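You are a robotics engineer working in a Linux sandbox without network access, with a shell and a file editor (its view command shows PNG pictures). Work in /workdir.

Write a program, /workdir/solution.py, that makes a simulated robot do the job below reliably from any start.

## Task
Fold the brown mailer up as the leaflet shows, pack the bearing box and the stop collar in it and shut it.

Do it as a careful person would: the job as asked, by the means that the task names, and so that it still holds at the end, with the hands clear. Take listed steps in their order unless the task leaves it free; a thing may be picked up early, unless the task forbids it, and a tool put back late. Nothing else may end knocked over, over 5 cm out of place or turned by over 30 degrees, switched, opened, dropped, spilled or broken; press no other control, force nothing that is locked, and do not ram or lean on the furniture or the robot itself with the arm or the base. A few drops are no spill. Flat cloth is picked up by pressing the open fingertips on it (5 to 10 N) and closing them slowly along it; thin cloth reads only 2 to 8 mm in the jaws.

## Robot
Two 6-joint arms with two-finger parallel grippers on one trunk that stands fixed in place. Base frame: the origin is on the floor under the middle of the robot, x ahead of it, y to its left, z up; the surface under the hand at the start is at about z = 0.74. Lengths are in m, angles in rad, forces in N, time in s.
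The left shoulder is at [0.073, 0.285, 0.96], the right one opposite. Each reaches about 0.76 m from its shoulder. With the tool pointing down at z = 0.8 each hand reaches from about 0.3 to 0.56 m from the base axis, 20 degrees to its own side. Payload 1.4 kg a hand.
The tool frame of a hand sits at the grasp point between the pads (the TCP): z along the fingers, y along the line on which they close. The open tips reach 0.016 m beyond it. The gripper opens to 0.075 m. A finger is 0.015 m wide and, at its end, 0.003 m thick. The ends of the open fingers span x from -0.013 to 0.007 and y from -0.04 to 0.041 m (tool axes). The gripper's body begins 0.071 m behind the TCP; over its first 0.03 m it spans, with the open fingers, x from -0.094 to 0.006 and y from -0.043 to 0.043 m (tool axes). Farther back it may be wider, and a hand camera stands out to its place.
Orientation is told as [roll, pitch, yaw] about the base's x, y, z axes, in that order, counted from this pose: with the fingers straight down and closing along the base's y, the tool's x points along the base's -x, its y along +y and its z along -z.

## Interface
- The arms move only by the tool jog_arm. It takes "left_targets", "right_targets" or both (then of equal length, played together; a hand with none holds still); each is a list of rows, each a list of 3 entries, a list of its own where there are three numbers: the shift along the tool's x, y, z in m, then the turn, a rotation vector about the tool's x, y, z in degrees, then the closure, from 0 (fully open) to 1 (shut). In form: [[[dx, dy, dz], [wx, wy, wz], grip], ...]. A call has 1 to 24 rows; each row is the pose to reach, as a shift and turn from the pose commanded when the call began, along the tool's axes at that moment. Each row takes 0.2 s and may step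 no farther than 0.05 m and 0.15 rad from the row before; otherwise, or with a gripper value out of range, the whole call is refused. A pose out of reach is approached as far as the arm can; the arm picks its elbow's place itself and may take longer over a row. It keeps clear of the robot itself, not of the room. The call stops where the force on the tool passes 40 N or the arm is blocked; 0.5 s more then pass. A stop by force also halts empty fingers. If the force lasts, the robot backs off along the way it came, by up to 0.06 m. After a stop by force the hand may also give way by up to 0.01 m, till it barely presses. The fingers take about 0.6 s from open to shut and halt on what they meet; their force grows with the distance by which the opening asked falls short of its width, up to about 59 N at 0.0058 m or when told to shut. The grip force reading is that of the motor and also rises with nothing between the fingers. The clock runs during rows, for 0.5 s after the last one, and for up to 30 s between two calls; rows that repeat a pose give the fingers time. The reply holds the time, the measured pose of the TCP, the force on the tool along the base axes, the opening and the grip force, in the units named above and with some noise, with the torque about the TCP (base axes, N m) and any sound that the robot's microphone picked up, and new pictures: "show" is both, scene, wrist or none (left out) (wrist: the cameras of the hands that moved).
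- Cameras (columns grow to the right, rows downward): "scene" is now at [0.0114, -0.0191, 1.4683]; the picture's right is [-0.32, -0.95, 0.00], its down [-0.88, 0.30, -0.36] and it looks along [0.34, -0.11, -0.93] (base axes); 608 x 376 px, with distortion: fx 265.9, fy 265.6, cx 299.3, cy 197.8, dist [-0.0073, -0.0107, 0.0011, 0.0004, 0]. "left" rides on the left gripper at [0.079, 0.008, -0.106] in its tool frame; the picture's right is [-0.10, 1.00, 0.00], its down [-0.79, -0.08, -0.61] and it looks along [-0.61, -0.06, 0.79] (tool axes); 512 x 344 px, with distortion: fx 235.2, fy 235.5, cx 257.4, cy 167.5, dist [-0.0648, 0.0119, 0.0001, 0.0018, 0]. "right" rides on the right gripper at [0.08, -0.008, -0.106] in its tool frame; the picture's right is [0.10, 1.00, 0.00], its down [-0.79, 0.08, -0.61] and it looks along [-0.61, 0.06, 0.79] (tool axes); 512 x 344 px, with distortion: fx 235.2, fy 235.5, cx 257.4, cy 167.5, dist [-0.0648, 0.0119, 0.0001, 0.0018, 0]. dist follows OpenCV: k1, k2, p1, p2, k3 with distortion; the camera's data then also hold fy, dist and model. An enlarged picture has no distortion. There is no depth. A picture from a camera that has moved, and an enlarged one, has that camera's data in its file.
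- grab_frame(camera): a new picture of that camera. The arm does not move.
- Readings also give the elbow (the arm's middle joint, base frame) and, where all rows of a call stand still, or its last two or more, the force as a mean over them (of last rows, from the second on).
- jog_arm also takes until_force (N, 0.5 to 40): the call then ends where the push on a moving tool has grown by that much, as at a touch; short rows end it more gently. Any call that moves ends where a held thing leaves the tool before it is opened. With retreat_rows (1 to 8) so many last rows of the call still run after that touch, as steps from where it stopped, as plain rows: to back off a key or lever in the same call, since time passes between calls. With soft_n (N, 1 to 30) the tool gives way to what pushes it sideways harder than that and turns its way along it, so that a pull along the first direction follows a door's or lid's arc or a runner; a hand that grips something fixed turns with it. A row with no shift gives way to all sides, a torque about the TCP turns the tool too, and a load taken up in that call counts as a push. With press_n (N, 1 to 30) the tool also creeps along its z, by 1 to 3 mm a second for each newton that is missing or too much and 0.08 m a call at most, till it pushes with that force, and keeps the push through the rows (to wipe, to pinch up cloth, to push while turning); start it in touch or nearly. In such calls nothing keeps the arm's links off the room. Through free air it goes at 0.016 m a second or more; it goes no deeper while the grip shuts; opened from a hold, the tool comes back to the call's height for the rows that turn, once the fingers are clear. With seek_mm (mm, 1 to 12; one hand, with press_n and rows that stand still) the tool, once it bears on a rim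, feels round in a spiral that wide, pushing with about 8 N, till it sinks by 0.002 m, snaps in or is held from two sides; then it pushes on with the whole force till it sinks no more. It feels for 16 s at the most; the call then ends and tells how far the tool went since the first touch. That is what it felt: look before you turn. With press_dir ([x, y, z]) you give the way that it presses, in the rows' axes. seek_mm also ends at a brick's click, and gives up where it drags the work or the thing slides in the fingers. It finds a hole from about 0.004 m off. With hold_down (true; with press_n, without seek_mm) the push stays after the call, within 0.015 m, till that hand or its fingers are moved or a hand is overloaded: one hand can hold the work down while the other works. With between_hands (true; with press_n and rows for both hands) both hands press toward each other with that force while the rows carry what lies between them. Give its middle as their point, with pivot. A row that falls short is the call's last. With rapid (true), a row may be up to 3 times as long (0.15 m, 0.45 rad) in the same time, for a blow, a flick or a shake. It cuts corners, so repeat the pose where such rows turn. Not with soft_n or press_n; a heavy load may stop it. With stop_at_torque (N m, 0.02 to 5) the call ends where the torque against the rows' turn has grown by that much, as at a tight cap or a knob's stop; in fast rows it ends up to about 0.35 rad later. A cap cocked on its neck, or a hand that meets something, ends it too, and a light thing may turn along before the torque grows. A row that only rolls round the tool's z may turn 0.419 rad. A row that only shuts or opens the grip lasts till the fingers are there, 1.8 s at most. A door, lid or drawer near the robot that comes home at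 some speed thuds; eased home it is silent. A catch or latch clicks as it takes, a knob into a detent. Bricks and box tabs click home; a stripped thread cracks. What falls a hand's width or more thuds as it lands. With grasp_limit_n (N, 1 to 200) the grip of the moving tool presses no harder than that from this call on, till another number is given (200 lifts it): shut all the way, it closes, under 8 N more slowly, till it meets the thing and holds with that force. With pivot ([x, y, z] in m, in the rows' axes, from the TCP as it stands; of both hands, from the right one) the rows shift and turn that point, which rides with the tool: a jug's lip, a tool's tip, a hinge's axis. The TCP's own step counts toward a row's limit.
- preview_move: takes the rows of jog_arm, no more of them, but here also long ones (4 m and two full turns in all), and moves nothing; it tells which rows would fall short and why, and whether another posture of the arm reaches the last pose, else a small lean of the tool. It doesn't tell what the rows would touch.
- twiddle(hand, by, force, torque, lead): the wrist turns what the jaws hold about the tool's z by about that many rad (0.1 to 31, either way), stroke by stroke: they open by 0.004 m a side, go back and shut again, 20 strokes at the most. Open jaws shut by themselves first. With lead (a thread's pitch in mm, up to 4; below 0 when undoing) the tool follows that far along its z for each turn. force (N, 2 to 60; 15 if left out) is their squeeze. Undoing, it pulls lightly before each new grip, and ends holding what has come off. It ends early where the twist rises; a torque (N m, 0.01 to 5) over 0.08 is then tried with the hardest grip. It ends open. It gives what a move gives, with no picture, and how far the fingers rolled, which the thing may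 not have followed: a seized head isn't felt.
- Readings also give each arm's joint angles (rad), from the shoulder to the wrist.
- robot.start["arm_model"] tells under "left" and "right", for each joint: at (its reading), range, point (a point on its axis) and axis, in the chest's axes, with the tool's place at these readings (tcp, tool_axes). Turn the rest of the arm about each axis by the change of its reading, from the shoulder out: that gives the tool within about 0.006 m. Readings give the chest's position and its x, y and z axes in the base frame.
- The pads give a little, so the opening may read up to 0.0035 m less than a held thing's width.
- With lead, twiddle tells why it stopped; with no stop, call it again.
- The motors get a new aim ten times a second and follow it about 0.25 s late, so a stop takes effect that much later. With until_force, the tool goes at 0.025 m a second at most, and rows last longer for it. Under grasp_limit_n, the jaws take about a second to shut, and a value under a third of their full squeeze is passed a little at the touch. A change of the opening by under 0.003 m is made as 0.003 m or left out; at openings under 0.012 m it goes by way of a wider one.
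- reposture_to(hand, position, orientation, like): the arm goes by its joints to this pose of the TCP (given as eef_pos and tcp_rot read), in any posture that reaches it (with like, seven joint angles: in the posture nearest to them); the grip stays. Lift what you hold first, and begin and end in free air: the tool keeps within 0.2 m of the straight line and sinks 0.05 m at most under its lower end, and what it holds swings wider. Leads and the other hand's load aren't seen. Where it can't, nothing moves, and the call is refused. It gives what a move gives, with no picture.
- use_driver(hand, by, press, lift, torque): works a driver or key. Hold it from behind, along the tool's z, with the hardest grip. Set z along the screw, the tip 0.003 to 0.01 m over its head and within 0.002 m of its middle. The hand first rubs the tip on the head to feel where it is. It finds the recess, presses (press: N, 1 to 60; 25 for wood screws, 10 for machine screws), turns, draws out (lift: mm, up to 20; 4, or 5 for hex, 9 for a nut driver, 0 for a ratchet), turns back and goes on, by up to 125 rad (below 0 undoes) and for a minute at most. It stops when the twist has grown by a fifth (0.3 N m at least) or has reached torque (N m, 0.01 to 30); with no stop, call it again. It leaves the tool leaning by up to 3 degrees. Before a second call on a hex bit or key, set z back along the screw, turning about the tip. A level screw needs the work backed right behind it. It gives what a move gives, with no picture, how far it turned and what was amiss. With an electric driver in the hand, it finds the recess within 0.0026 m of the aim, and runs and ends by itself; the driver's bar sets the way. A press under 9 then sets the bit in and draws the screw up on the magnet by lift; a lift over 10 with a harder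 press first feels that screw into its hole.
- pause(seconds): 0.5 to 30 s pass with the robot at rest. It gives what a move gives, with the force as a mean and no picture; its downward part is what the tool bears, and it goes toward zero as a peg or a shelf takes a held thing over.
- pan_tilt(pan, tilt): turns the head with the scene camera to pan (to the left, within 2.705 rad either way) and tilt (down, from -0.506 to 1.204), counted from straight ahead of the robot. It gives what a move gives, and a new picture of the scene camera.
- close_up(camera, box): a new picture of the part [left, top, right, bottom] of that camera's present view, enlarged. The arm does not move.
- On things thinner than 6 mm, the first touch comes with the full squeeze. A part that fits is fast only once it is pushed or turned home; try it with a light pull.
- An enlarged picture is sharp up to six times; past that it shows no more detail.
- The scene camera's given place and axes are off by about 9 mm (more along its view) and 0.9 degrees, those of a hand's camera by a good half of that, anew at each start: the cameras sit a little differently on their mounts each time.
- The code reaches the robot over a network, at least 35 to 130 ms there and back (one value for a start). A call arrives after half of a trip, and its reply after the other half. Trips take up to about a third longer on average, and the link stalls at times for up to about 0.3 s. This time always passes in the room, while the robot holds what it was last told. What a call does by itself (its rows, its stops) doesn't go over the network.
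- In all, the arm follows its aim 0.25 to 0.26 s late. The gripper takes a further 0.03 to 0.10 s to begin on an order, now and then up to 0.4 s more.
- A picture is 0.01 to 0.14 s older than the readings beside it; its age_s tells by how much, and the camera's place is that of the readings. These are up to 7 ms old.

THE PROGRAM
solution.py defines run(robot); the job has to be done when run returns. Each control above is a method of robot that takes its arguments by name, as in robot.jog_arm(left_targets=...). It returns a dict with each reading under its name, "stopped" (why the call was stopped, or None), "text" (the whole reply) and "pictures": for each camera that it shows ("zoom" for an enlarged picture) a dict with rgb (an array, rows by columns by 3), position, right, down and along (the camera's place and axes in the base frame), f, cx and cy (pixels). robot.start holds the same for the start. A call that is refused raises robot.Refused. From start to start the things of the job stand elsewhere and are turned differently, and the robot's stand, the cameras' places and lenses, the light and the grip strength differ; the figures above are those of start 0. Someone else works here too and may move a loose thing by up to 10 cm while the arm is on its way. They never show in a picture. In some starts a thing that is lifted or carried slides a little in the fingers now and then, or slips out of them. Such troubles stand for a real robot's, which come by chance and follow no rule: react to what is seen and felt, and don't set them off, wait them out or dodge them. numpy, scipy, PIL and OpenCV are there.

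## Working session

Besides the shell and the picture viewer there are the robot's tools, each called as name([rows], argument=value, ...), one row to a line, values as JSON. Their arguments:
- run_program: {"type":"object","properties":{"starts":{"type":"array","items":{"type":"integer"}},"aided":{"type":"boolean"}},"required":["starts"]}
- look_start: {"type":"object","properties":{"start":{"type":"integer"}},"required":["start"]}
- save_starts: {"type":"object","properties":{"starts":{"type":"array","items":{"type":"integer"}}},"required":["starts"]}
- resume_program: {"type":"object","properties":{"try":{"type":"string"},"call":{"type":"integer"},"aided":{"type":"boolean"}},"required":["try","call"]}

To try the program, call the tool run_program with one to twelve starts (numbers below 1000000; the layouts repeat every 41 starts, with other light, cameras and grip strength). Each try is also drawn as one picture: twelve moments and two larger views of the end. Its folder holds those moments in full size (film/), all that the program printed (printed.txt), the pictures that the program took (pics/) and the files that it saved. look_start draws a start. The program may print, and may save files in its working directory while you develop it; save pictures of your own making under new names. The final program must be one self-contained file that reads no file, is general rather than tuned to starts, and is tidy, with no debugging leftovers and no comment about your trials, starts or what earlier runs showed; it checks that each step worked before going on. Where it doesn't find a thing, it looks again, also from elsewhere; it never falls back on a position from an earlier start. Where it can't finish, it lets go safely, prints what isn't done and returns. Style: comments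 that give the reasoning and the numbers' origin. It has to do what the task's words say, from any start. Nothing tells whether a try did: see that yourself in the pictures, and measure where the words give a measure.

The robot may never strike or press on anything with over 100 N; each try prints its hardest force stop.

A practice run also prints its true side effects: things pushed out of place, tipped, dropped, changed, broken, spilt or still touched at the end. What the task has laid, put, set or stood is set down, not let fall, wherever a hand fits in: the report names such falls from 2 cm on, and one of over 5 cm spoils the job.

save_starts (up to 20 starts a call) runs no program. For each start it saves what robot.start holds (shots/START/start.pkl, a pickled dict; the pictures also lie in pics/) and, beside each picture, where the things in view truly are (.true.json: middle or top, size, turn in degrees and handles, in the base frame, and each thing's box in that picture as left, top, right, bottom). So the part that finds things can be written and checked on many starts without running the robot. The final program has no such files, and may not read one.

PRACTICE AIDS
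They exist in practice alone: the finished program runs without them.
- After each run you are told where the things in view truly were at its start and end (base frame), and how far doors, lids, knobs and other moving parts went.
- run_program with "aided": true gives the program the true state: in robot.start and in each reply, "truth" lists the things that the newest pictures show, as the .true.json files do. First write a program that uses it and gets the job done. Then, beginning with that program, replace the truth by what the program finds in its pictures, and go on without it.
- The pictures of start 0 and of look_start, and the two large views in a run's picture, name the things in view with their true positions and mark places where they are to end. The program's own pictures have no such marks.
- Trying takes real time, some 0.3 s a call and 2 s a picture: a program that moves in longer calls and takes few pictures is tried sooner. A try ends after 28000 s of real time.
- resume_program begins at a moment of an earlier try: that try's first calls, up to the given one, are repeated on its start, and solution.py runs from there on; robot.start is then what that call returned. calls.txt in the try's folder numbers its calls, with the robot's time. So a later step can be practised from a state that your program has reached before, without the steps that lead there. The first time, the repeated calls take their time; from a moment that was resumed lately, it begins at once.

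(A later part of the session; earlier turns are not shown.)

View /workdir/v/m.png

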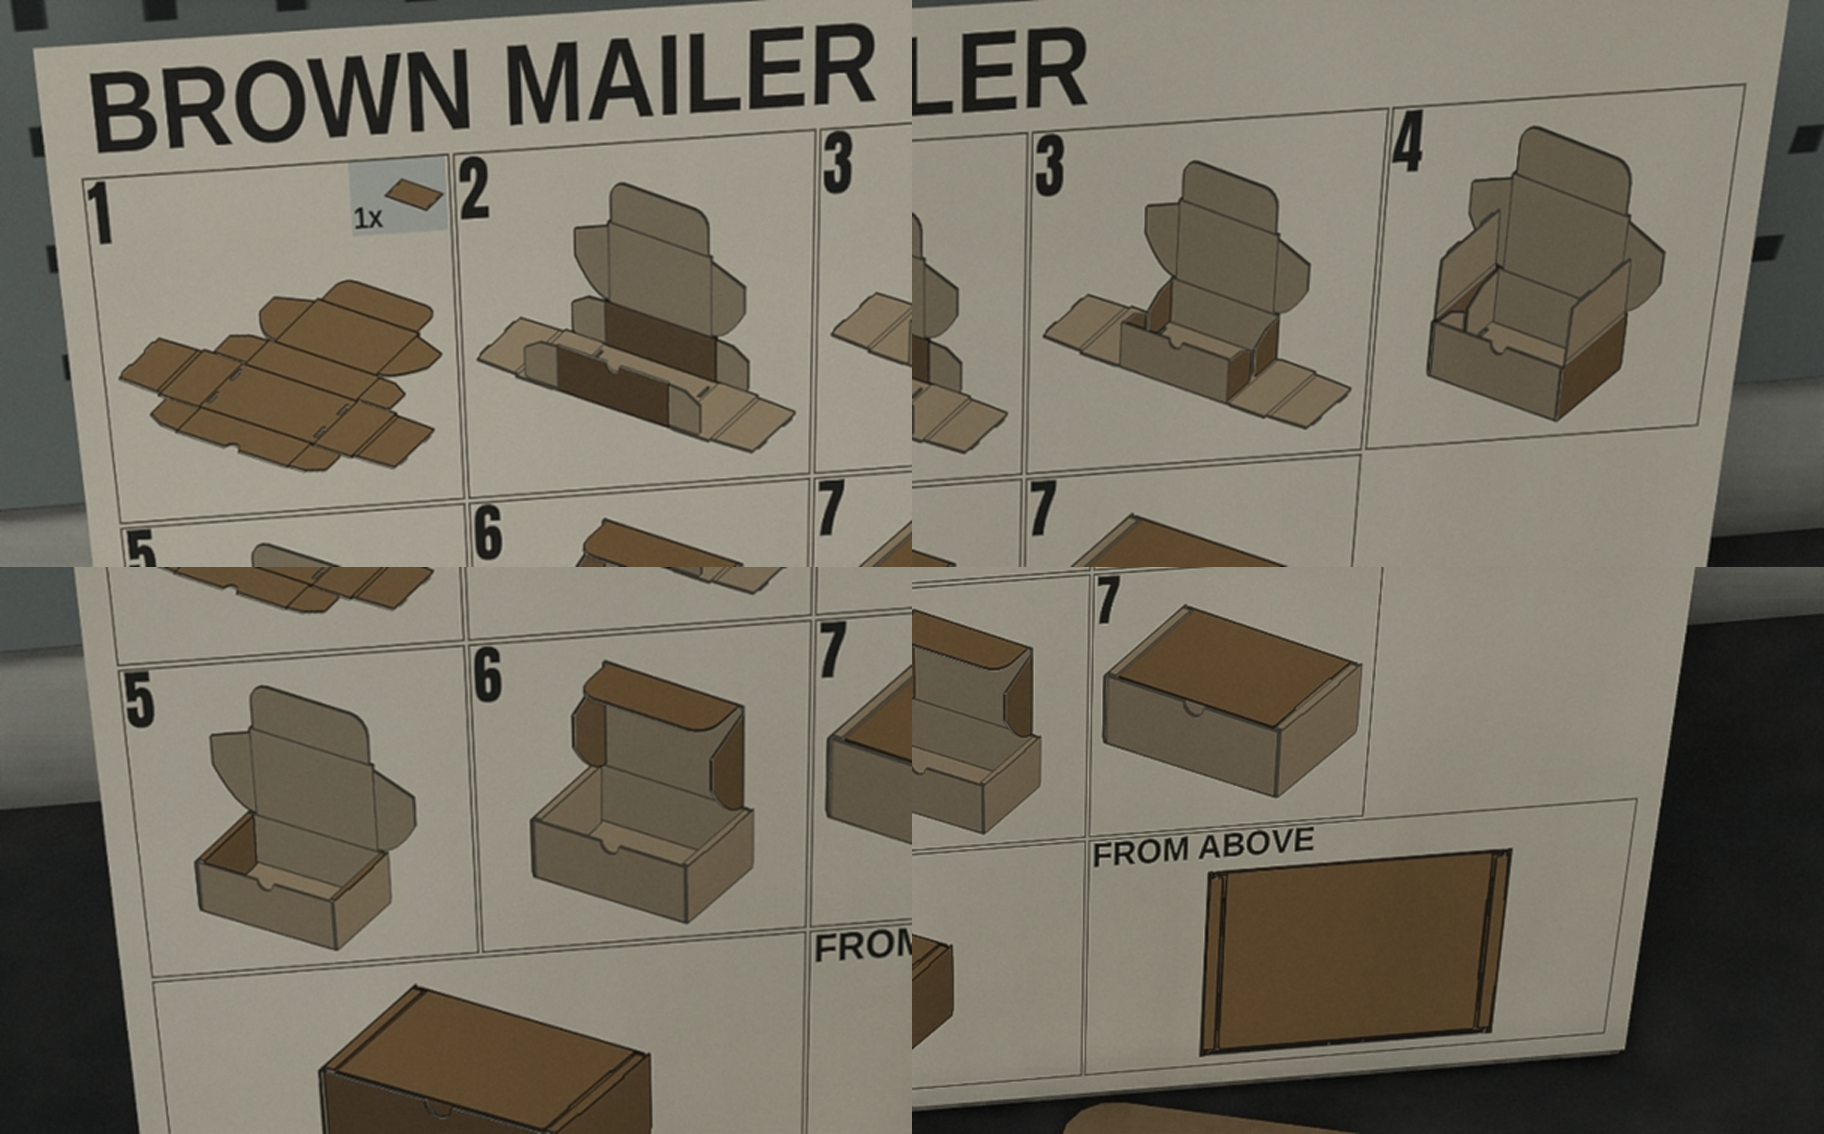

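View /workdir/runs/002_start7/blank.png

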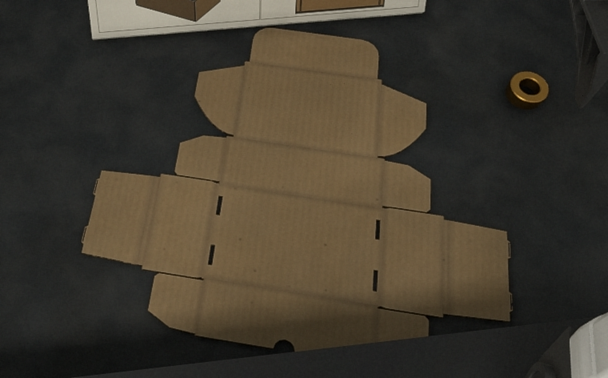

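View /workdir/runs/002_start7/film.png

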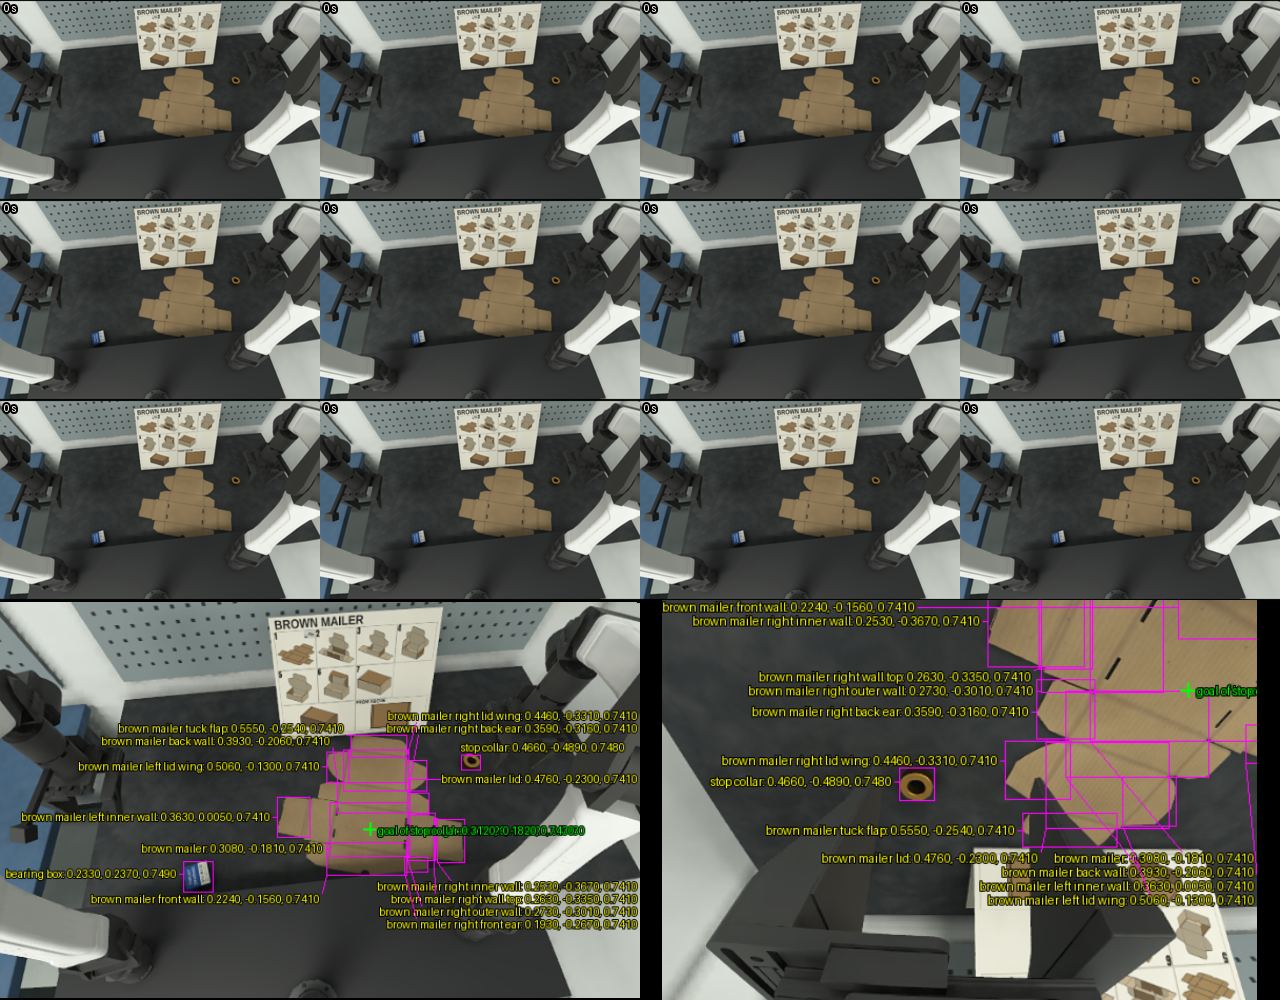

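```bash
cd /workdir; python3 - <<'E'
import json,glob,numpy as np,collections
acc=collections.defaultdict(lambda: collections.defaultdict(list))
for i in range(20):
    T={}
    for c in ['scene','left','right']:
        for t in json.load(open(f'/workdir/shots/{i}/pics/000_{c}.true.json'))['things']: T[t['name']]=t
    m=T['brown mailer']; c=np.array(m['centre'][:2]); a=np.radians(m['yaw'])
    # refine yaw from far centres on the axes
    num=den=0
    for n,d in (('lid',90),('tuck flap',90),('left inner wall',180),('right inner wall',0),('left wall top',180),('right wall top',0)):
        t=T.get('brown mailer '+n)
        if t:
            v=np.array(t['centre'][:2])-c; e=(np.arctan2(v[1],v[0])-np.radians(d)-a+np.pi)%(2*np.pi)-np.pi
            num+=e*(v@v); den+=v@v
    a+=num/den
    R=np.array([[np.cos(a),np.sin(a)],[-np.sin(a),np.cos(a)]])
    for n,t in T.items():
        if 'mailer' in n:
            for k in('centre','pivot','top'):
                if k in t: acc[n][k].append(R@(np.array(t[k][:2])-c))
            if 'handles' in t: acc[n]['h'].append(R@(np.array(t['handles'][0][:2])-c))
for n in sorted(acc):
    print(n[13:].ljust(18),{k:(np.round(np.mean(v,0)*1000,1).tolist(),round(float(np.std(v,0).max()*1000),1)) for k,v in acc[n].items()})
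E
pip list 2>/dev/null | head -40; which gcc g++ cc
```

```text
                   {'centre': ([0.0, 0.0], 0.0)}
back wall          {'centre': ([0.1, 88.3], 0.4), 'pivot': ([0.1, 56.6], 0.3)}
front wall         {'centre': ([0.1, -87.7], 0.3), 'pivot': ([0.0, -56.4], 0.4)}
inside             {'top': ([-0.0, 4.0], 0.4)}
left back ear      {'centre': ([-115.0, 86.8], 0.4), 'pivot': ([-89.9, 88.9], 0.4), 'h': ([-134.5, 82.8], 0.4)}
left front ear     {'centre': ([-114.9, -86.7], 0.4), 'pivot': ([-89.9, -88.8], 0.5), 'h': ([-134.4, -82.8], 0.5)}
left inner wall    {'centre': ([-194.1, -0.0], 0.4), 'pivot': ([-162.9, -0.1], 0.5), 'h': ([-217.3, 0.0], 0.5)}
left lid wing      {'centre': ([-105.3, 175.1], 0.4), 'pivot': ([-82.1, 172.8], 0.4), 'h': ([-128.0, 186.2], 0.4)}
left outer wall    {'centre': ([-124.9, 0.1], 0.5), 'pivot': ([-93.5, 0.0], 0.4)}
left wall top      {'centre': ([-160.0, -0.1], 0.4), 'pivot': ([-156.4, 0.1], 0.5)}
lid                {'centre': ([-0.0, 174.4], 0.4), 'pivot': ([0.0, 119.6], 0.5)}
right back ear     {'centre': ([115.0, 86.7], 0.4), 'pivot': ([89.9, 88.7], 0.5), 'h': ([134.4, 82.8], 0.4)}
right front ear    {'centre': ([114.9, -86.6], 0.4), 'pivot': ([89.8, -88.8], 0.4), 'h': ([134.4, -82.8], 0.5)}
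right inner wall   {'centre': ([194.0, -0.0], 0.3), 'pivot': ([163.1, 0.1], 0.4), 'h': ([217.3, 0.1], 0.4)}
right lid wing     {'centre': ([105.5, 174.7], 0.3), 'pivot': ([82.1, 172.9], 0.3), 'h': ([128.1, 186.4], 0.5)}
right outer wall   {'centre': ([125.0, 0.0], 0.4), 'pivot': ([93.3, -0.0], 0.4)}
right wall top     {'centre': ([159.7, 0.0], 0.4), 'pivot': ([156.2, 0.0], 0.4)}
tuck flap          {'centre': ([0.2, 257.2], 0.3), 'pivot': ([0.1, 229.2], 0.4), 'h': ([0.2, 277.1], 0.4)}which: no gcc in (/usr/local/sbin:/usr/local/bin:/usr/sbin:/usr/bin:/sbin:/bin)
which: no g++ in (/usr/local/sbin:/usr/local/bin:/usr/sbin:/usr/bin:/sbin:/bin)
which: no cc in (/usr/local/sbin:/usr/local/bin:/usr/sbin:/usr/bin:/sbin:/bin)
```

```bash
cd /workdir; cat > solution.py <<'E'
import numpy as np, cv2, os
def run(robot):
    print(os.getcwd(), os.path.exists('/workdir/shots'))
    def p(r): print({k:v for k,v in r.items() if k not in('pictures','truth','text','arm_model')}); print(r['text'][:300].replace('\n',' | '),'\n')
    r=robot.preview_move(left_targets=[[[0,0,0.1],[0,0,0],0],[[-0.9,0,0.1],[0,0,0],0]]); print(r)
    r=robot.reposture_to(hand='left',position=[0.35,0.15,0.90],orientation=[0,0,0]); p(r)
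    r=robot.reposture_to(hand='right',position=[0.35,-0.15,0.90],orientation=[0,0,0]); p(r)
    r=robot.jog_arm(left_targets=[[[0,0,0.02],[0,0,0],1]]*5,show='both'); p(r)
    r=robot.grab_frame(camera='right'); print(r.keys(), r['text'])
    r=robot.close_up(camera='left',box=[130,90,330,230]); 
    r=robot.close_up(camera='scene',box=[150,100,330,230]); 
    r=robot.pause(seconds=1); p(r)
    r=robot.preview_move(left_targets=[[[0,0,0.0],[0,0,0],0]]); print(r)
E
```

```text
(no output)
```

run_program(starts=[9], aided=true)

```text
start 9: the program ran to its end; ended at 6 s after 9 calls; force stops 0; side effects: none; picture: runs/003_start9/film.png
truly, at the start (base frame, m): brown mailer middle [0.342, 0.016, 0.741], turned -96.0 degrees; bearing box middle [0.442, 0.244, 0.749], turned -58.0 degrees; brown mailer inside top [0.346, 0.015, 0.743], turned -96.0 degrees; stop collar middle [0.455, -0.201, 0.748], turned -100.0 degrees; brown mailer right inner wall middle [0.323, -0.177, 0.741], turned to 0.0 degrees (shut 90.0, open 0.0); brown mailer right wall top middle [0.326, -0.143, 0.741], turned to 0.0 degrees (shut 90.0, open 0.0); brown mailer right outer wall middle [0.329, -0.109, 0.741], turned to -0.0 degrees (shut 90.0, open 0.0); brown mailer right back ear middle [0.417, -0.107, 0.741], turned to 0.0 degrees (shut 90.0, open 0.0); brown mailer right front ear middle [0.244, -0.09, 0.741], turned to -0.0 degrees (shut 90.0, open 0.0); brown mailer right lid wing middle [0.505, -0.106, 0.741], turned to 0.0 degrees (shut 90.0, open 0.0); brown mailer back wall middle [0.429, 0.007, 0.741], turned to -0.0 degrees (shut 90.0, open 0.0); brown mailer front wall middle [0.254, 0.024, 0.741], turned to 0.0 degrees (shut 90.0, open 0.0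); brown mailer lid middle [0.515, -0.001, 0.741], turned to -0.0 degrees (shut 90.0, open 0.0); brown mailer tuck flap middle [0.598, -0.009, 0.741], turned to -0.0 degrees (shut 90.0, open 0.0); brown mailer left inner wall middle [0.36, 0.209, 0.741], turned to 0.0 degrees (shut 90.0, open 0.0); brown mailer left back ear middle [0.439, 0.122, 0.741], turned to 0.0 degrees (shut 90.0, open 0.0)
truly, at the end (base frame, m): brown mailer middle [0.342, 0.016, 0.741], turned -96.0 degrees; bearing box middle [0.442, 0.244, 0.749], turned -58.0 degrees; brown mailer inside top [0.346, 0.015, 0.743], turned -96.0 degrees; stop collar middle [0.455, -0.201, 0.748], turned -100.0 degrees; brown mailer left outer wall middle [0.354, 0.14, 0.741], turned to -0.0 degrees (shut 90.0, open 0.0); brown mailer left wall top middle [0.357, 0.175, 0.741], turned to 0.0 degrees (shut 90.0, open 0.0); brown mailer left inner wall middle [0.36, 0.209, 0.741], turned to 0.0 degrees (shut 90.0, open 0.0); brown mailer right wall top middle [0.326, -0.143, 0.741], turned to 0.0 degrees (shut 90.0, open 0.0); brown mailer left front ear middle [0.266, 0.139, 0.741], turned to -0.0 degrees (shut 90.0, open 0.0); brown mailer right inner wall middle [0.323, -0.177, 0.741], turned to 0.0 degrees (shut 90.0, open 0.0); brown mailer left back ear middle [0.439, 0.122, 0.741], turned to 0.0 degrees (shut 90.0, open 0.0); brown mailer right outer wall middle [0.329, -0.109, 0.741], turned to -0.0 degrees (shut 90.0, open 0.0); brown mailer right back ear middle [0.417, -0.107, 0.741], turned to 0.0 degrees (shut 90.0, open 0.0); brown mailer right front ear middle [0.244, -0.09, 0.741], turned to -0.0 degrees (shut 90.0, open 0.0); brown mailer front wall middle [0.254, 0.024, 0.741], turned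 to 0.0 degrees (shut 90.0, open 0.0); brown mailer back wall middle [0.429, 0.007, 0.741], turned to -0.0 degrees (shut 90.0, open 0.0)
truly, parts that move: brown mailer right inner wall turns from 90 (shut) to 0 (open) degrees: 0 at the start, 0 to 0 on the way, 0 at the end; brown mailer right wall top turns from 90 (shut) to 0 (open) degrees: 0 at the start, 0 to 0 on the way, 0 at the end; brown mailer right outer wall turns from 90 (shut) to 0 (open) degrees: -0 at the start, -0 to -0 on the way, -0 at the end; brown mailer right back ear turns from 90 (shut) to 0 (open) degrees: 0 at the start, 0 to 0 on the way, 0 at the end; brown mailer right front ear turns from 90 (shut) to 0 (open) degrees: -0 at the start, -0 to -0 on the way, -0 at the end; brown mailer right lid wing turns from 90 (shut) to 0 (open) degrees: 0 at the start, 0 to 0 on the way, 0 at the end; brown mailer back wall turns from 90 (shut) to 0 (open) degrees: -0 at the start, -0 to -0 on the way, -0 at the end; brown mailer front wall turns from 90 (shut) to 0 (open) degrees: 0 at the start, 0 to 0 on the way, 0 at the end
}, {'name': 'brown mailer left outer wall', 'centre': [0.354, 0.14, 0.741], 'moves': 'turns', 'axis': [1.0, -0.1, 0.0], 'pivot': [0.351, 0.109, 0.741], 'now': -0.0, 'shut_open': [90.0, 0.0]}, {'name': 'brown mailer left wall top', 'centre': [0.357, 0.175, 0.741], 'moves': 'turns', 'axis': [1.0, -0.1, 0.0], 'pivot': [0.357, 0.171, 0.741], 'now': 0.0, 'shut_open': [90.0, 0.0]}, {'name': 'brown mailer left inner wall', 'centre': [0.36, 0.209, 0.741], 'handles': [[0.362, 0.232, 0.741]], 'moves': 'turns', 'axis': [1.0, -0.1, 0.0], 'pivot': [0.357, 0.178, 0.741], 'now': 0.0, 'shut_open': [90.0, 0.0]}, {'name': 'brown mailer right wall top', 'centre': [0.326, -0.143, 0.741], 'moves':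 'turns', 'axis': [-1.0, 0.1, 0.0], 'pivot': [0.326, -0.14, 0.741], 'now': 0.0, 'shut_open': [90.0, 0.0]}, {'name': 'brown mailer left front ear', 'centre': [0.266, 0.139, 0.741], 'handles': [[0.272, 0.158, 0.741]], 'moves': 'turns', 'axis': [1.0, -0.1, 0.0], 'pivot': [0.262, 0.114, 0.741], 'now': -0.0, 'shut_open': [90.0, 0.0]}, {'name': 'brown mailer right inner wall', 'centre': [0.323, -0.177, 0.741], 'handles': [[0.321, -0.201, 0.741]], 'moves': 'turns', 'axis': [-1.0, 0.1, 0.0], 'pivot': [0.326, -0.147, 0.741], 'now': 0.0, 'shut_open': [90.0, 0.0]}, {'name': 'brown mailer left back ear', 'centre': [0.439, 0.122, 0.741], 'handles': [[0.437, 0.142, 0.741]], 'moves': 'turns', 'axis': [1.0, -0.1, 0.0], 'pivot': [0.439, 0.097, 0.741], 'now': 0.0, 'shut_open': [90.0, 0.0]}, {'name': 'brown mailer right outer wall', 'centre': [0.329, -0.109, 0.741], 'moves': 'turns', 'axis': [-1.0, 0.1, 0.0], 'pivot': [0.333, -0.077, 0.741], 'now': -0.0, 'shut_open': [90.0, 0.0]}, {'name': 'brown mailer right back ear', 'centre': [0.417, -0.107, 0.741], 'handles': [[0.411, -0.126, 0.741]], 'moves': 'turns', 'axis': [-1.0, 0.1, 0.0], 'pivot': [0.421, -0.082, 0.741], 'now': 0.0, 'shut_open': [90.0, 0.0]}, {'name': 'brown mailer right front ear', 'centre': [0.244, -0.09, 0.741], 'handles': [[0.246, -0.11, 0.741]], 'moves': 'turns', 'axis': [-1.0, 0.1, 0.0], 'pivot': [0.245, -0.065, 0.741], 'now': -0.0, 'shut_open': [90.0, 0.0]}, {'name': 'brown mailer front wall', 'centre': [0.254, 0.024, 0.741], 'moves': 'turns', 'axis': [0.1, 1.0, 0.0], 'pivot': [0.285, 0.021, 0.741], 'now': 0.0, 'shut_open': [90.0, 0.0]}, {'name': 'brown mailer back wall', 'centre': [0.429, 0.007, 0.741], 'moves': 'turns', 'axis': [-0.1, -1.0, 0.0], 'pivot': [0.398, 0.01, 0.741], 'now': -0.0, 'shut_open': [90.0, 0.0]}], 'pictures':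 {}}
```

```bash
cd /workdir/runs/003_start9; python3 - <<'E'
import re
for l in open('printed.txt'):
    l=re.sub(r"'truth': \[.*\]\}\]","",l)
    l=re.sub(r"'(left|right)_(moment|elbow|gripper_force)': [^']*","",l)
    l=re.sub(r"'chest[^']*': [^']*","",l)
    if l.strip(): print(l[:620].rstrip())
E
cat calls.txt; ls pics
```

```text
/workdir/runs/003_start9 True
{'stopped': None, 'text': 'left hand would fall short: row 2 (row 2: joint 4 at its end (1 is at the shoulder); short by 0.661 m and 0.0 rad; no clear posture reaches the last pose from here)', 'left hand would fall short': 'row 2 (row 2: joint 4 at its end (1 is at the shoulder); short by 0.661 m and 0.0 rad; no clear posture reaches the last pose from here)', , 'pictures': {}}
{'stopped': None, 't': 1.6, 'left_eef_pos': [0.3507, 0.1508, 0.9019], 'left_tcp_rot': [-0.009, -0.005, 0.0], 'left_contact_force': [-1.2, -0.2, 0.9], 'left_grip_width': 0.075, 'left_joint angles': [0.417, 0.389, 0.0, 1.67, 1.075, 1.566, 0.417], 'right_eef_pos': [0.3549, -0.1726, 0.9517], 'right_tcp_rot': [0.005, -0.002, 0.0], 'right_contact_force': [0.9, -0.5, -0.2], 'right_grip_width': 0.075, 'right_joint angles': [0.356, 0.346, 0.0, 1.529, 1.262, 1.566, 0.356], 'head pan, tilt': [-0.113, 1.133]}
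t: 1.6 | left_eef_pos: [0.3507, 0.1508, 0.9019] | left_tcp_rot: [-0.009, -0.005, 0.0] | left_contact_force: [-1.2, -0.2, 0.9] | left_moment: [-0.01, 0.03, 0.01] | left_grip_width: 0.075 | left_gripper_force: 0.0 | left_joint angles: [0.417, 0.389, 0.0, 1.67, 1.075, 1.566, 0.417] | left_elbow: [0.1699, 0.251, 1.2038
{'stopped': None, 't': 2.4, 'left_eef_pos': [0.3503, 0.1497, 0.9021], 'left_tcp_rot': [-0.009, -0.004, -0.003], 'left_contact_force': [0.6, -0.2, 0.3], 'left_grip_width': 0.075, 'left_joint angles': [0.419, 0.389, 0.0, 1.67, 1.077, 1.566, 0.417], 'right_eef_pos': [0.3519, -0.1506, 0.9027], 'right_tcp_rot': [0.005, 0.0, -0.002], 'right_contact_force': [0.0, -0.4, 0.3], 'right_grip_width': 0.075, 'right_joint angles': [0.415, 0.396, 0.0, 1.658, 1.084, 1.566, 0.417], 'head pan, tilt': [-0.113, 1.133]}
t: 2.4 | left_eef_pos: [0.3503, 0.1497, 0.9021] | left_tcp_rot: [-0.009, -0.004, -0.003] | left_contact_force: [0.6, -0.2, 0.3] | left_moment: [0.0, 0.01, -0.04] | left_grip_width: 0.075 | left_gripper_force: 0.1 | left_joint angles: [0.419, 0.389, 0.0, 1.67, 1.077, 1.566, 0.417] | left_elbow: [0.1699, 0.251, 1.203
{'stopped': None, 't': 4.0, 'left_eef_pos': [0.3508, 0.1498, 0.8824], 'left_tcp_rot': [-0.005, -0.005, -0.002], 'left_contact_force': [0.4, -0.1, 0.7], 'left_mean force': [-0.11, 0.25, 0.37], 'left_grip_width': 0.0, 'left_joint angles': [0.421, 0.412, 0.0, 1.717, 1.005, 1.569, 0.421], 'right_eef_pos': [0.3518, -0.1499, 0.9025], 'right_tcp_rot': [0.007, -0.002, 0.002], 'right_contact_force': [0.4, -0.7, 0.8], 'right_mean force': [0.27, 0.16, 0.38], 'right_grip_width': 0.075, 'right_joint angles': [0.419, 0.396, 0.0, 1.658, 1.084, 1.566, 0.417], 's z of": [2.618, -1.571], 'head pan, tilt': [-0.113, 1.133]}
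t: 4.0 | left_eef_pos: [0.3508, 0.1498, 0.8824] | left_tcp_rot: [-0.005, -0.005, -0.002] | left_contact_force: [0.4, -0.1, 0.7] | left_mean force: [-0.11, 0.25, 0.37] | left_moment: [-0.03, 0.02, -0.02] | left_grip_width: 0.0 | left_gripper_force: 37.6 | left_joint angles: [0.421, 0.412, 0.0, 1.717, 1.005, 1.569, 0
dict_keys(['stopped', 'text', 'taken', 'truth', 'pictures']) taken
{'stopped': None, 't': 6.0, 'left_eef_pos': [0.3508, 0.1499, 0.8823], 'left_tcp_rot': [-0.005, -0.005, -0.002], 'left_contact_force': [0.0, -0.6, 0.5], 'left_mean force': [-0.2, -0.01, 0.29], 'left_grip_width': 0.0, 'left_joint angles': [0.421, 0.412, 0.0, 1.717, 1.005, 1.569, 0.421], 'right_eef_pos': [0.3517, -0.15, 0.9024], 'right_tcp_rot': [0.007, -0.002, 0.002], 'right_contact_force': [-0.3, 0.3, 1.0], 'right_mean force': [0.05, -0.15, 0.59], 'right_grip_width': 0.075, 'right_joint angles': [0.419, 0.396, 0.0, 1.658, 1.084, 1.566, 0.417], 'head pan, tilt': [-0.113, 1.133]}
t: 6.0 | left_eef_pos: [0.3508, 0.1499, 0.8823] | left_tcp_rot: [-0.005, -0.005, -0.002] | left_contact_force: [0.0, -0.6, 0.5] | left_mean force: [-0.2, -0.01, 0.29] | left_moment: [-0.01, 0.02, -0.03] | left_grip_width: 0.0 | left_gripper_force: 37.7 | left_joint angles: [0.421, 0.412, 0.0, 1.717, 1.005, 1.569, 0
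{'stopped': None, 'text': 'every row is in reach', 'every row is in reach': '', , 'pictures': {}}
1 0.1 s preview_move
2 1.6 s reposture_to
3 2.4 s reposture_to
4 4.0 s jog_arm
5 4.2 s grab_frame
6 4.3 s close_up
7 4.4 s close_up
8 6.0 s pause
9 6.1 s preview_move
000_left.json
000_left.png
000_right.json
000_right.png
000_scene.json
000_scene.png
004_left.json
004_left.png
004_scene.json
004_scene.png
005_right.json
005_right.png
006_zoom.json
006_zoom.png
007_zoom.json
007_zoom.png
```

```bash
cd /workdir; grep -o "'left_grip_width': 0.0, 'left_gripper_force': 37.6.*'chest position" runs/003_start9/printed.txt | grep -o "right_elbow.*"; cat > mont.py <<'E'
#!/usr/bin/env python3
"""mont.py cols scale files... -> v/m.png"""
import sys,cv2,numpy as np,os
cols=int(sys.argv[1]); sc=float(sys.argv[2]); fs=sys.argv[3:]
ims=[]
for f in fs:
    im=cv2.imread(f)
    if im is None: print('missing',f); continue
    if os.environ.get('G'): im=(255*(im/255.)**float(os.environ['G'])).astype(np.uint8)
    im=cv2.resize(im,None,fx=sc,fy=sc,interpolation=cv2.INTER_AREA if sc<1 else cv2.INTER_CUBIC)
    cv2.putText(im,os.path.basename(f)[:-4],(3,14),0,0.45,(0,255,255),1); ims.append(im)
H=max(i.shape[0] for i in ims); W=max(i.shape[1] for i in ims)
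rows=(len(ims)+cols-1)//cols
out=np.zeros((rows*H,cols*W,3),np.uint8)
for k,i in enumerate(ims): out[k//cols*H:k//cols*H+i.shape[0],k%cols*W:k%cols*W+i.shape[1]]=i
cv2.imwrite('/workdir/v/m.png',out)
E
chmod +x mont.py; cd runs/003_start9/pics; G=0.6 /workdir/mont.py 2 1 004_left.png 005_right.png 006_zoom.png 007_zoom.png
```

```text
right_elbow': [0.171, -0.2501, 1.204], "left joints allow a turn about the tool's z of": [2.618, -1.571], 'chest position
```

View /workdir/v/m.png

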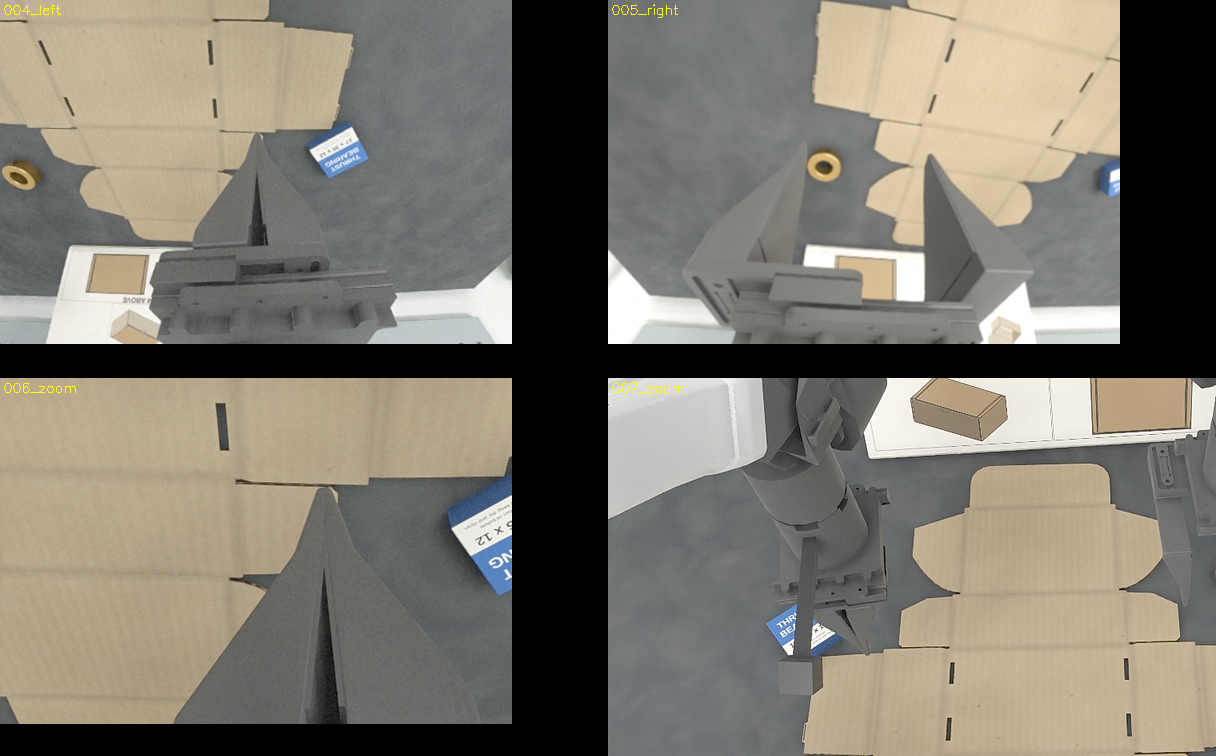

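```bash
cd /workdir
python3 - <<'E'
import pickle,numpy as np
from scipy.spatial.transform import Rotation as Ro
np.set_printoptions(precision=4,suppress=True)
for i in (0,1,5):
  s=pickle.load(open(f'/workdir/shots/{i}/start.pkl','rb'))
  print(s['chest position'],s['chest axes'])
  for h in('left','right'):
    m=s['arm_model'][h]
    # unwind to zero
    P=np.array(m['point']);A=np.array(m['axis']);at=m['at'];tcp=np.array(m['tcp']);T=np.array(m['tool_axes']).T
    for j in range(7):
        if j==2: continue
        q={5:np.pi/2}.get(j,0)
        R=Ro.from_rotvec(A[j]/np.linalg.norm(A[j])*(q-at[j])).as_matrix()
        for k in range(j+1,7): P[k]=P[j]+R@(P[k]-P[j]); A[k]=R@A[k]
        tcp=P[j]+R@(tcp-P[j]); T=R@T
    if i==0: print(h,'\n',np.hstack([P,A]),'\n',T)
    print(tcp)
E
```

```text
[-0.0001, 0.0002, 0.9599] [[1.0, 0.0, 0.0], [0.0, 1.0, 0.0], [0.0, 0.0, 1.0]]
left 
 [[ 0.06    0.3    -0.0409  0.      0.     -1.    ]
 [ 0.08    0.3     0.      0.      1.      0.    ]
 [ 0.08    0.3     0.      0.      0.      0.    ]
 [ 0.08    0.2999  0.264   0.      1.     -0.    ]
 [ 0.02    0.3     0.509   0.      1.      0.    ]
 [-0.0195  0.3     0.583  -1.      0.      0.    ]
 [ 0.0199  0.3     0.6183  0.0001 -0.     -1.    ]] 
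 [[ 1.      0.     -0.0001]
 [ 0.      1.      0.    ]
 [ 0.0001 -0.      1.    ]]
[0.0639 0.3    0.7493]
right 
 [[ 0.06   -0.3    -0.0409  0.      0.      1.    ]
 [ 0.08   -0.2999 -0.     -0.      1.      0.    ]
 [ 0.08   -0.2999 -0.      0.      0.      0.    ]
 [ 0.08   -0.2999  0.264  -0.      1.      0.    ]
 [ 0.02   -0.3     0.509  -0.      1.      0.    ]
 [-0.0195 -0.3     0.583   1.      0.     -0.0001]
 [ 0.0201 -0.3     0.6183  0.0001  0.      1.    ]] 
 [[ 1.      0.0001  0.0001]
 [-0.0001  1.      0.    ]
 [-0.     -0.      1.    ]]
[ 0.064  -0.3     0.7493]
[0.0, 0.0001, 0.96] [[1.0, 0.0, 0.0], [0.0, 1.0, 0.0], [0.0, 0.0, 1.0]]
[0.0639 0.3    0.7493]
[ 0.064  -0.3     0.7493]
[-0.0, 0.0, 0.9601] [[1.0, 0.0, 0.0], [0.0, 1.0, 0.0], [0.0, 0.0, 1.0]]
[0.064  0.3    0.7492]
[ 0.0639 -0.3     0.7493]
```

```bash
cd /workdir; cat > kin.py <<'E'
import numpy as np
from scipy.spatial.transform import Rotation as Ro
R0=np.diag([-1.,1.,-1.])
def rx(a): c,s=np.cos(a),np.sin(a); return np.array([[1,0,0],[0,c,-s],[0,s,c]])
def ry(a): c,s=np.cos(a),np.sin(a); return np.array([[c,0,s],[0,1,0],[-s,0,c]])
def rz(a): c,s=np.cos(a),np.sin(a); return np.array([[c,-s,0],[s,c,0],[0,0,1]])
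def rpy2R(e): return rz(e[2])@ry(e[1])@rx(e[0])@R0
def R2rpy(R): return Ro.from_matrix(R@R0).as_euler('xyz')
SIDE={'left':1,'right':-1}
LO=np.array([-2.583,-1.536,0.035,-1.536,-1.536,-2.059]); HI=np.array([2.583,2.059,3.054,1.536,1.536,2.059])
def q_of(hand,j):
    s=-SIDE[hand]
    return np.array([s*j[0],j[1],j[3],j[4],s*(j[5]-np.pi/2),s*j[6]])
def j_of(hand,q):
    s=-SIDE[hand]
    return [s*q[0],q[1],0.,q[2],q[3],s*q[4]+np.pi/2,s*q[5]]
def fk(hand,q,full=False):
    p=np.array([.06,.3*SIDE[hand],.96]); R=rz(q[0]); pts=[p]; ax=[R[:,2]]
    p=p+R@[.02,0,0]; pts.append(p); ax.append(R[:,1]); R=R@ry(q[1])
    p=p+R@[0,0,.264]; pts.append(p); ax.append(R[:,1]); R=R@ry(q[2])
    p=p+R@[-.06,0,.245]; pts.append(p); ax.append(R[:,1]); R=R@ry(q[3])
    p=p+R@[0,0,.074]; pts.append(p); ax.append(R[:,0]); R=R@rx(q[4])
    pts.append(p); ax.append(R[:,2]); R=R@rz(q[5])
    p=p+R@[.044,0,.1663]
    return (p,R,np.array(pts),np.array(ax)) if full else (p,R)
def jac(hand,q):
    p,R,P,A=fk(hand,q,True)
    return np.vstack([np.cross(A,p-P).T,A.T])
def ik(hand,p,R):
    """returns q, margin (rad; <0 out of reach)"""
    w=p+R@[-.044,0,-.1663]-[.06,.3*SIDE[hand],.96]
    q1=np.arctan2(w[1],w[0]); M=rz(-q1)@R
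    q5=np.arcsin(np.clip(-M[1,2],-1,1)); phi=np.arctan2(M[0,2],M[2,2])%(2*np.pi); q6=np.arctan2(M[1,0],M[1,1])
    u=np.hypot(w[0],w[1])-.02-.074*np.sin(phi); v=w[2]-.074*np.cos(phi)
    a,b=.264,np.hypot(.06,.245); off=np.arctan2(.06,.245)
    c=(u*u+v*v-a*a-b*b)/(2*a*b); e=np.arccos(np.clip(c,-1,1))
    q2=np.arctan2(u,v)-np.arctan2(b*np.sin(e),a+b*np.cos(e)); q3=e+off
    q=np.array([q1,q2,q3,(phi-q2-q3+np.pi)%(2*np.pi)-np.pi,q5,q6])
    m=min((q-LO).min(),(HI-q).min(),e-0.25 if abs(c)<1 else -abs(c)+0.75)
    return q,m
E
python3 - <<'E'
import sys; sys.path.insert(0,'/workdir')
from kin import *; import pickle
np.set_printoptions(precision=4,suppress=True)
for i in (0,1,5):
  s=pickle.load(open(f'/workdir/shots/{i}/start.pkl','rb'))
  for h in SIDE:
    q=q_of(h,s[h+'_joint angles']); p,R=fk(h,q)
    print(p-s[h+'_eef_pos'],R2rpy(R)-s[h+'_tcp_rot'],ik(h,p,R)[0]-q)
E
cat > lib.py <<'E'
import numpy as np, cv2, json, pickle, os, time
from kin import *
from scipy.spatial.transform import Rotation as Ro
np.set_printoptions(precision=4,suppress=True,linewidth=200)
_log=None
def log(*a):
    global _log
    if _log is None: _log=open('log.txt','a')
    print(*a,file=_log,flush=True)
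def unit(v): v=np.asarray(v,float); return v/np.linalg.norm(v)
def frame(z,x):
    z=unit(z); x=np.asarray(x,float); x=unit(x-z*(x@z)); return np.column_stack([x,np.cross(z,x),z])
def rotvec(R): return Ro.from_matrix(R).as_rotvec()
def expv(v): return Ro.from_rotvec(v).as_matrix()
class Bot:
    def __init__(s,robot):
        s.r=robot; s.last=robot.start; s.n=0; s.truth={}; s.cmd={}; s.grip={}
        s.note(robot.start); s.n=0
        for h in SIDE:
            s.cmd[h]=s.pose(h); s.grip[h]=float(np.clip(1-s.last[h+'_grip_width']/.075,0,1))
    def note(s,r):
        s.n+=1
        if 'left_eef_pos' in r: s.last=r
        for t in r.get('truth') or []: s.truth[t['name'].replace('brown mailer ','')]=t
        s.fresh=[t['name'].replace('brown mailer ','') for t in r.get('truth') or []]
        return r
    def call(s,name,**k):
        try: r=getattr(s.r,name)(**k)
        except s.r.Refused:
            s.n+=1; raise
        s.note(r); s.snap(); return r
    def snap(s):
        with open('states.pkl','ab') as f: pickle.dump((s.n,{k:v for k,v in s.__dict__.items() if k not in('r','last')},{k:v for k,v in s.last.items() if k not in('pictures','text','arm_model','truth')}),f)
    def restore(s,run,n):
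        with open(f'/workdir/runs/{run}/states.pkl','rb') as f:
            while True:
                try: m,d,l=pickle.load(f)
                except EOFError: break
                if m<=n: keep=(m,d,l)
        assert keep[0]==n,keep[0]
        s.__dict__.update(keep[1]); s.last=keep[2]; s.snap()
    def pose(s,h): return np.array(s.last[h+'_eef_pos']),rpy2R(s.last[h+'_tcp_rot'])
    def force(s,h): return np.array(s.last.get(h+'_mean force',s.last[h+'_contact_force']))
    def repo(s,h,p,R):
        q,m=ik(h,np.asarray(p,float),R)
        s.cmd[h]=(np.array(p,float),R)
        return s.call('reposture_to',hand=h,position=[float(x) for x in p],orientation=[float(x) for x in R2rpy(R)],like=[float(x) for x in j_of(h,q)])
    def move(s,step=0.02,turn=0.12,settle=0,show=None,**k):
        """left=[(p,R,grip),...]; waypoints of both hands are played together"""
        W={h:k.pop(h) for h in SIDE if k.get(h) is not None}
        W={h:(w if isinstance(w,list) else [w]) for h,w in W.items()}
        cur={h:(*s.cmd[h],s.grip[h]) for h in W}; rows={h:[] for h in W}
        for i in range(max(len(w) for w in W.values())):
            tg={}
            for h in W:
                w=W[h][min(i,len(W[h])-1)]
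                tg[h]=(np.asarray(w[0],float) if w[0] is not None else cur[h][0], w[1] if len(w)>1 and w[1] is not None else cur[h][1], w[2] if len(w)>2 and w[2] is not None else cur[h][2])
            n=max(max(int(np.ceil(np.linalg.norm(tg[h][0]-cur[h][0])/step-1e-6)),int(np.ceil(np.linalg.norm(rotvec(tg[h][1]@cur[h][1].T))/turn-1e-6)),1) for h in W)
            for h in W:
                v=rotvec(tg[h][1]@cur[h][1].T)
                for j in range(1,n+1):
                    f=j/n; rows[h].append((cur[h][0]+f*(tg[h][0]-cur[h][0]),expv(v*f)@cur[h][1],cur[h][2]+f*(tg[h][2]-cur[h][2])))
            cur=tg
        for h in W: rows[h]+= [rows[h][-1]]*settle
        N=len(next(iter(rows.values())))
        for a in range(0,N,24):
            arg={}
            for h in W:
                p0,Rc=s.cmd[h]
                arg[h+'_targets']=[[(Rc.T@(p-p0)).tolist(),np.degrees(rotvec(Rc.T@R)).tolist(),float(g)] for p,R,g in rows[h][a:a+24]]
                e=rows[h][a:a+24][-1]; s.cmd[h]=e[:2]; s.grip[h]=e[2]
            if show and a+24>=N: arg['show']=show
            r=s.call('jog_arm',**arg,**k)
            if r['stopped']:
                log('STOP',s.n,r['stopped'])
                for h in W: s.cmd[h]=s.pose(h)
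                s.snap(); break
        return r
    def zoom(s,cam,box,name=None):
        r=s.call('close_up',camera=cam,box=[int(round(x)) for x in box]); P=r['pictures']['zoom']
        if name: cv2.imwrite(f'{s.n:03d}_{name}.png',P['rgb'][:,:,::-1])
        return P
    def grab(s,cam,name=None):
        P=s.call('grab_frame',camera=cam)['pictures'][cam]
        if name: cv2.imwrite(f'{s.n:03d}_{name}.png',P['rgb'][:,:,::-1])
        return P
    def look(s,p,half,name):
        C=s.scene; u=project(C,np.asarray(p,float)[None])[0]; d=(np.asarray(p)-C['position'])@C['along']; w=half*C['f']/d
        return s.zoom('scene',[max(u[0]-w,0),max(u[1]-w*.62,0),min(u[0]+w,607),min(u[1]+w*.62,375)],name)
    def head(s,pan,tilt):
        P=s.call('pan_tilt',pan=pan,tilt=tilt)['pictures']['scene']; s.scene={k:v for k,v in P.items() if k!='rgb'}; s.snap(); return P
    def angles(s):
        ab=lambda n:''.join(w[0] for w in n.split()).upper() if ' ' in n else n
        return ' '.join(f"{ab(n)}={s.truth[n]['now']:.0f}" for n in sorted(s.fresh) if 'now' in s.truth[n] and abs(s.truth[n]['now'])>0.4)+f" | M {s.truth['brown mailer']['centre']} {s.truth['brown mailer']['yaw']} tilt {s.truth['brown mailer']['tilt']}"
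def camR(C): return np.column_stack([C['right'],C['down'],C['along']])
def project(C,X):
    Y=(X-C['position'])@camR(C); x=Y[:,0]/Y[:,2]; y=Y[:,1]/Y[:,2]
    if C.get('dist') is not None:
        k1,k2,p1,p2,k3=C['dist']; r=x*x+y*y; g=1+k1*r+k2*r*r+k3*r**3
        x,y=x*g+2*p1*x*y+p2*(r+2*x*x),y*g+p1*(r+2*y*y)+2*p2*x*y
    return np.column_stack([C['cx']+C['f']*x,C['cy']+C.get('fy',C['f'])*y])
def rays(C,U):
    U=np.asarray(U,float).reshape(-1,2)
    K=np.array([[C['f'],0,C['cx']],[0,C.get('fy',C['f']),C['cy']],[0,0,1]])
    n=cv2.undistortPointsIter(U.reshape(-1,1,2),K,np.array(C['dist'] if C.get('dist') is not None else np.zeros(5),float),None,None,(3,30,1e-9)).reshape(-1,2)
    return np.column_stack([n,np.ones(len(n))])@camR(C).T
def onplane(C,U,z):
    d=rays(C,U); return C['position']+d*((z-C['position'][2])/d[:,2])[:,None]
def ortho(C,T,x0,x1,y0,y1,res,z=0.003):
    """top view in the frame T=(origin,R); row 0 is y1"""
    xs=np.arange(x0,x1,res); ys=np.arange(y1,y0,-res); X,Y=np.meshgrid(xs,ys)
    P=np.column_stack([X.ravel(),Y.ravel(),np.full(X.size,z)])@T[1].T+T[0]
    U=project(C,P).astype(np.float32).reshape(*X.shape,2)
    return cv2.remap(C['rgb'],U[...,0],U[...,1],cv2.INTER_CUBIC)
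def loadpic(path):
    C=json.load(open(path.replace('.png','.json')))
    for k in('position','right','down','along'): C[k]=np.array(C[k])
    C['rgb']=cv2.imread(path)[:,:,::-1].copy(); return C
E
cat > solution.py <<'E'
import sys; sys.path.insert(0,'/workdir')
from lib import *
def run(robot):
    b=Bot(robot)
    b.repo('right',[0.33,-0.42,0.98],rpy2R([0,0,-0.6]))
    b.repo('left',[0.33,0.42,0.98],rpy2R([0,0,0.6]))
    b.head(0,1.1)
    c=np.array(b.truth['brown mailer']['centre'])
    b.look(c+[0.08,0,0],0.32,'blank')
    for dx in(0,0.18):
        for dy in(-.12,.12): b.look(c+[dx,dy,0],0.17,'blank')
    p=np.array([0.33,-0.03,1.02])
    al=unit(p-b.scene['position']); z=np.array([0.5,-1,0]); z=unit(z-al*(z@al))
    for nm,x in(('xup',-al),('xside',np.cross(al,z)),('xside2',-np.cross(al,z))):
        R=frame(z,x); log(nm,ik('left',p,R))
        if ik('left',p,R)[1]<0: continue
        b.repo('left',p,R)
        for g in(0,1):
            b.move(left=(p,R,g),settle=3)
            b.look(p-0.08*z,0.17,nm); b.look(p-0.02*z,0.07,nm)
E
```

```text
[ 0.0003 -0.0004  0.0001] [-0.0007  0.0002  0.001 ] [ 0. -0.  0.  0. -0. -0.]
[-0.0001 -0.0001 -0.0003] [-0.0006  0.0004  0.    ] [ 0. -0.  0. -0. -0.  0.]
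[-0.0003 -0.0001  0.0004] [-0.0003 -0.0008 -0.    ] [ 0.  0. -0.  0. -0.  0.]
[-0.0004 -0.      0.0002] [-0.0006  0.0012 -0.    ] [-0.  0. -0. -0. -0. -0.]
[-0.0001  0.0001 -0.0001] [-0.0004  0.0009  0.001 ] [ 0.  0.  0. -0.  0.  0.]
[0.0005 0.0001 0.0002] [-0.0001 -0.0022 -0.    ] [-0. -0.  0. -0. -0. -0.]
```

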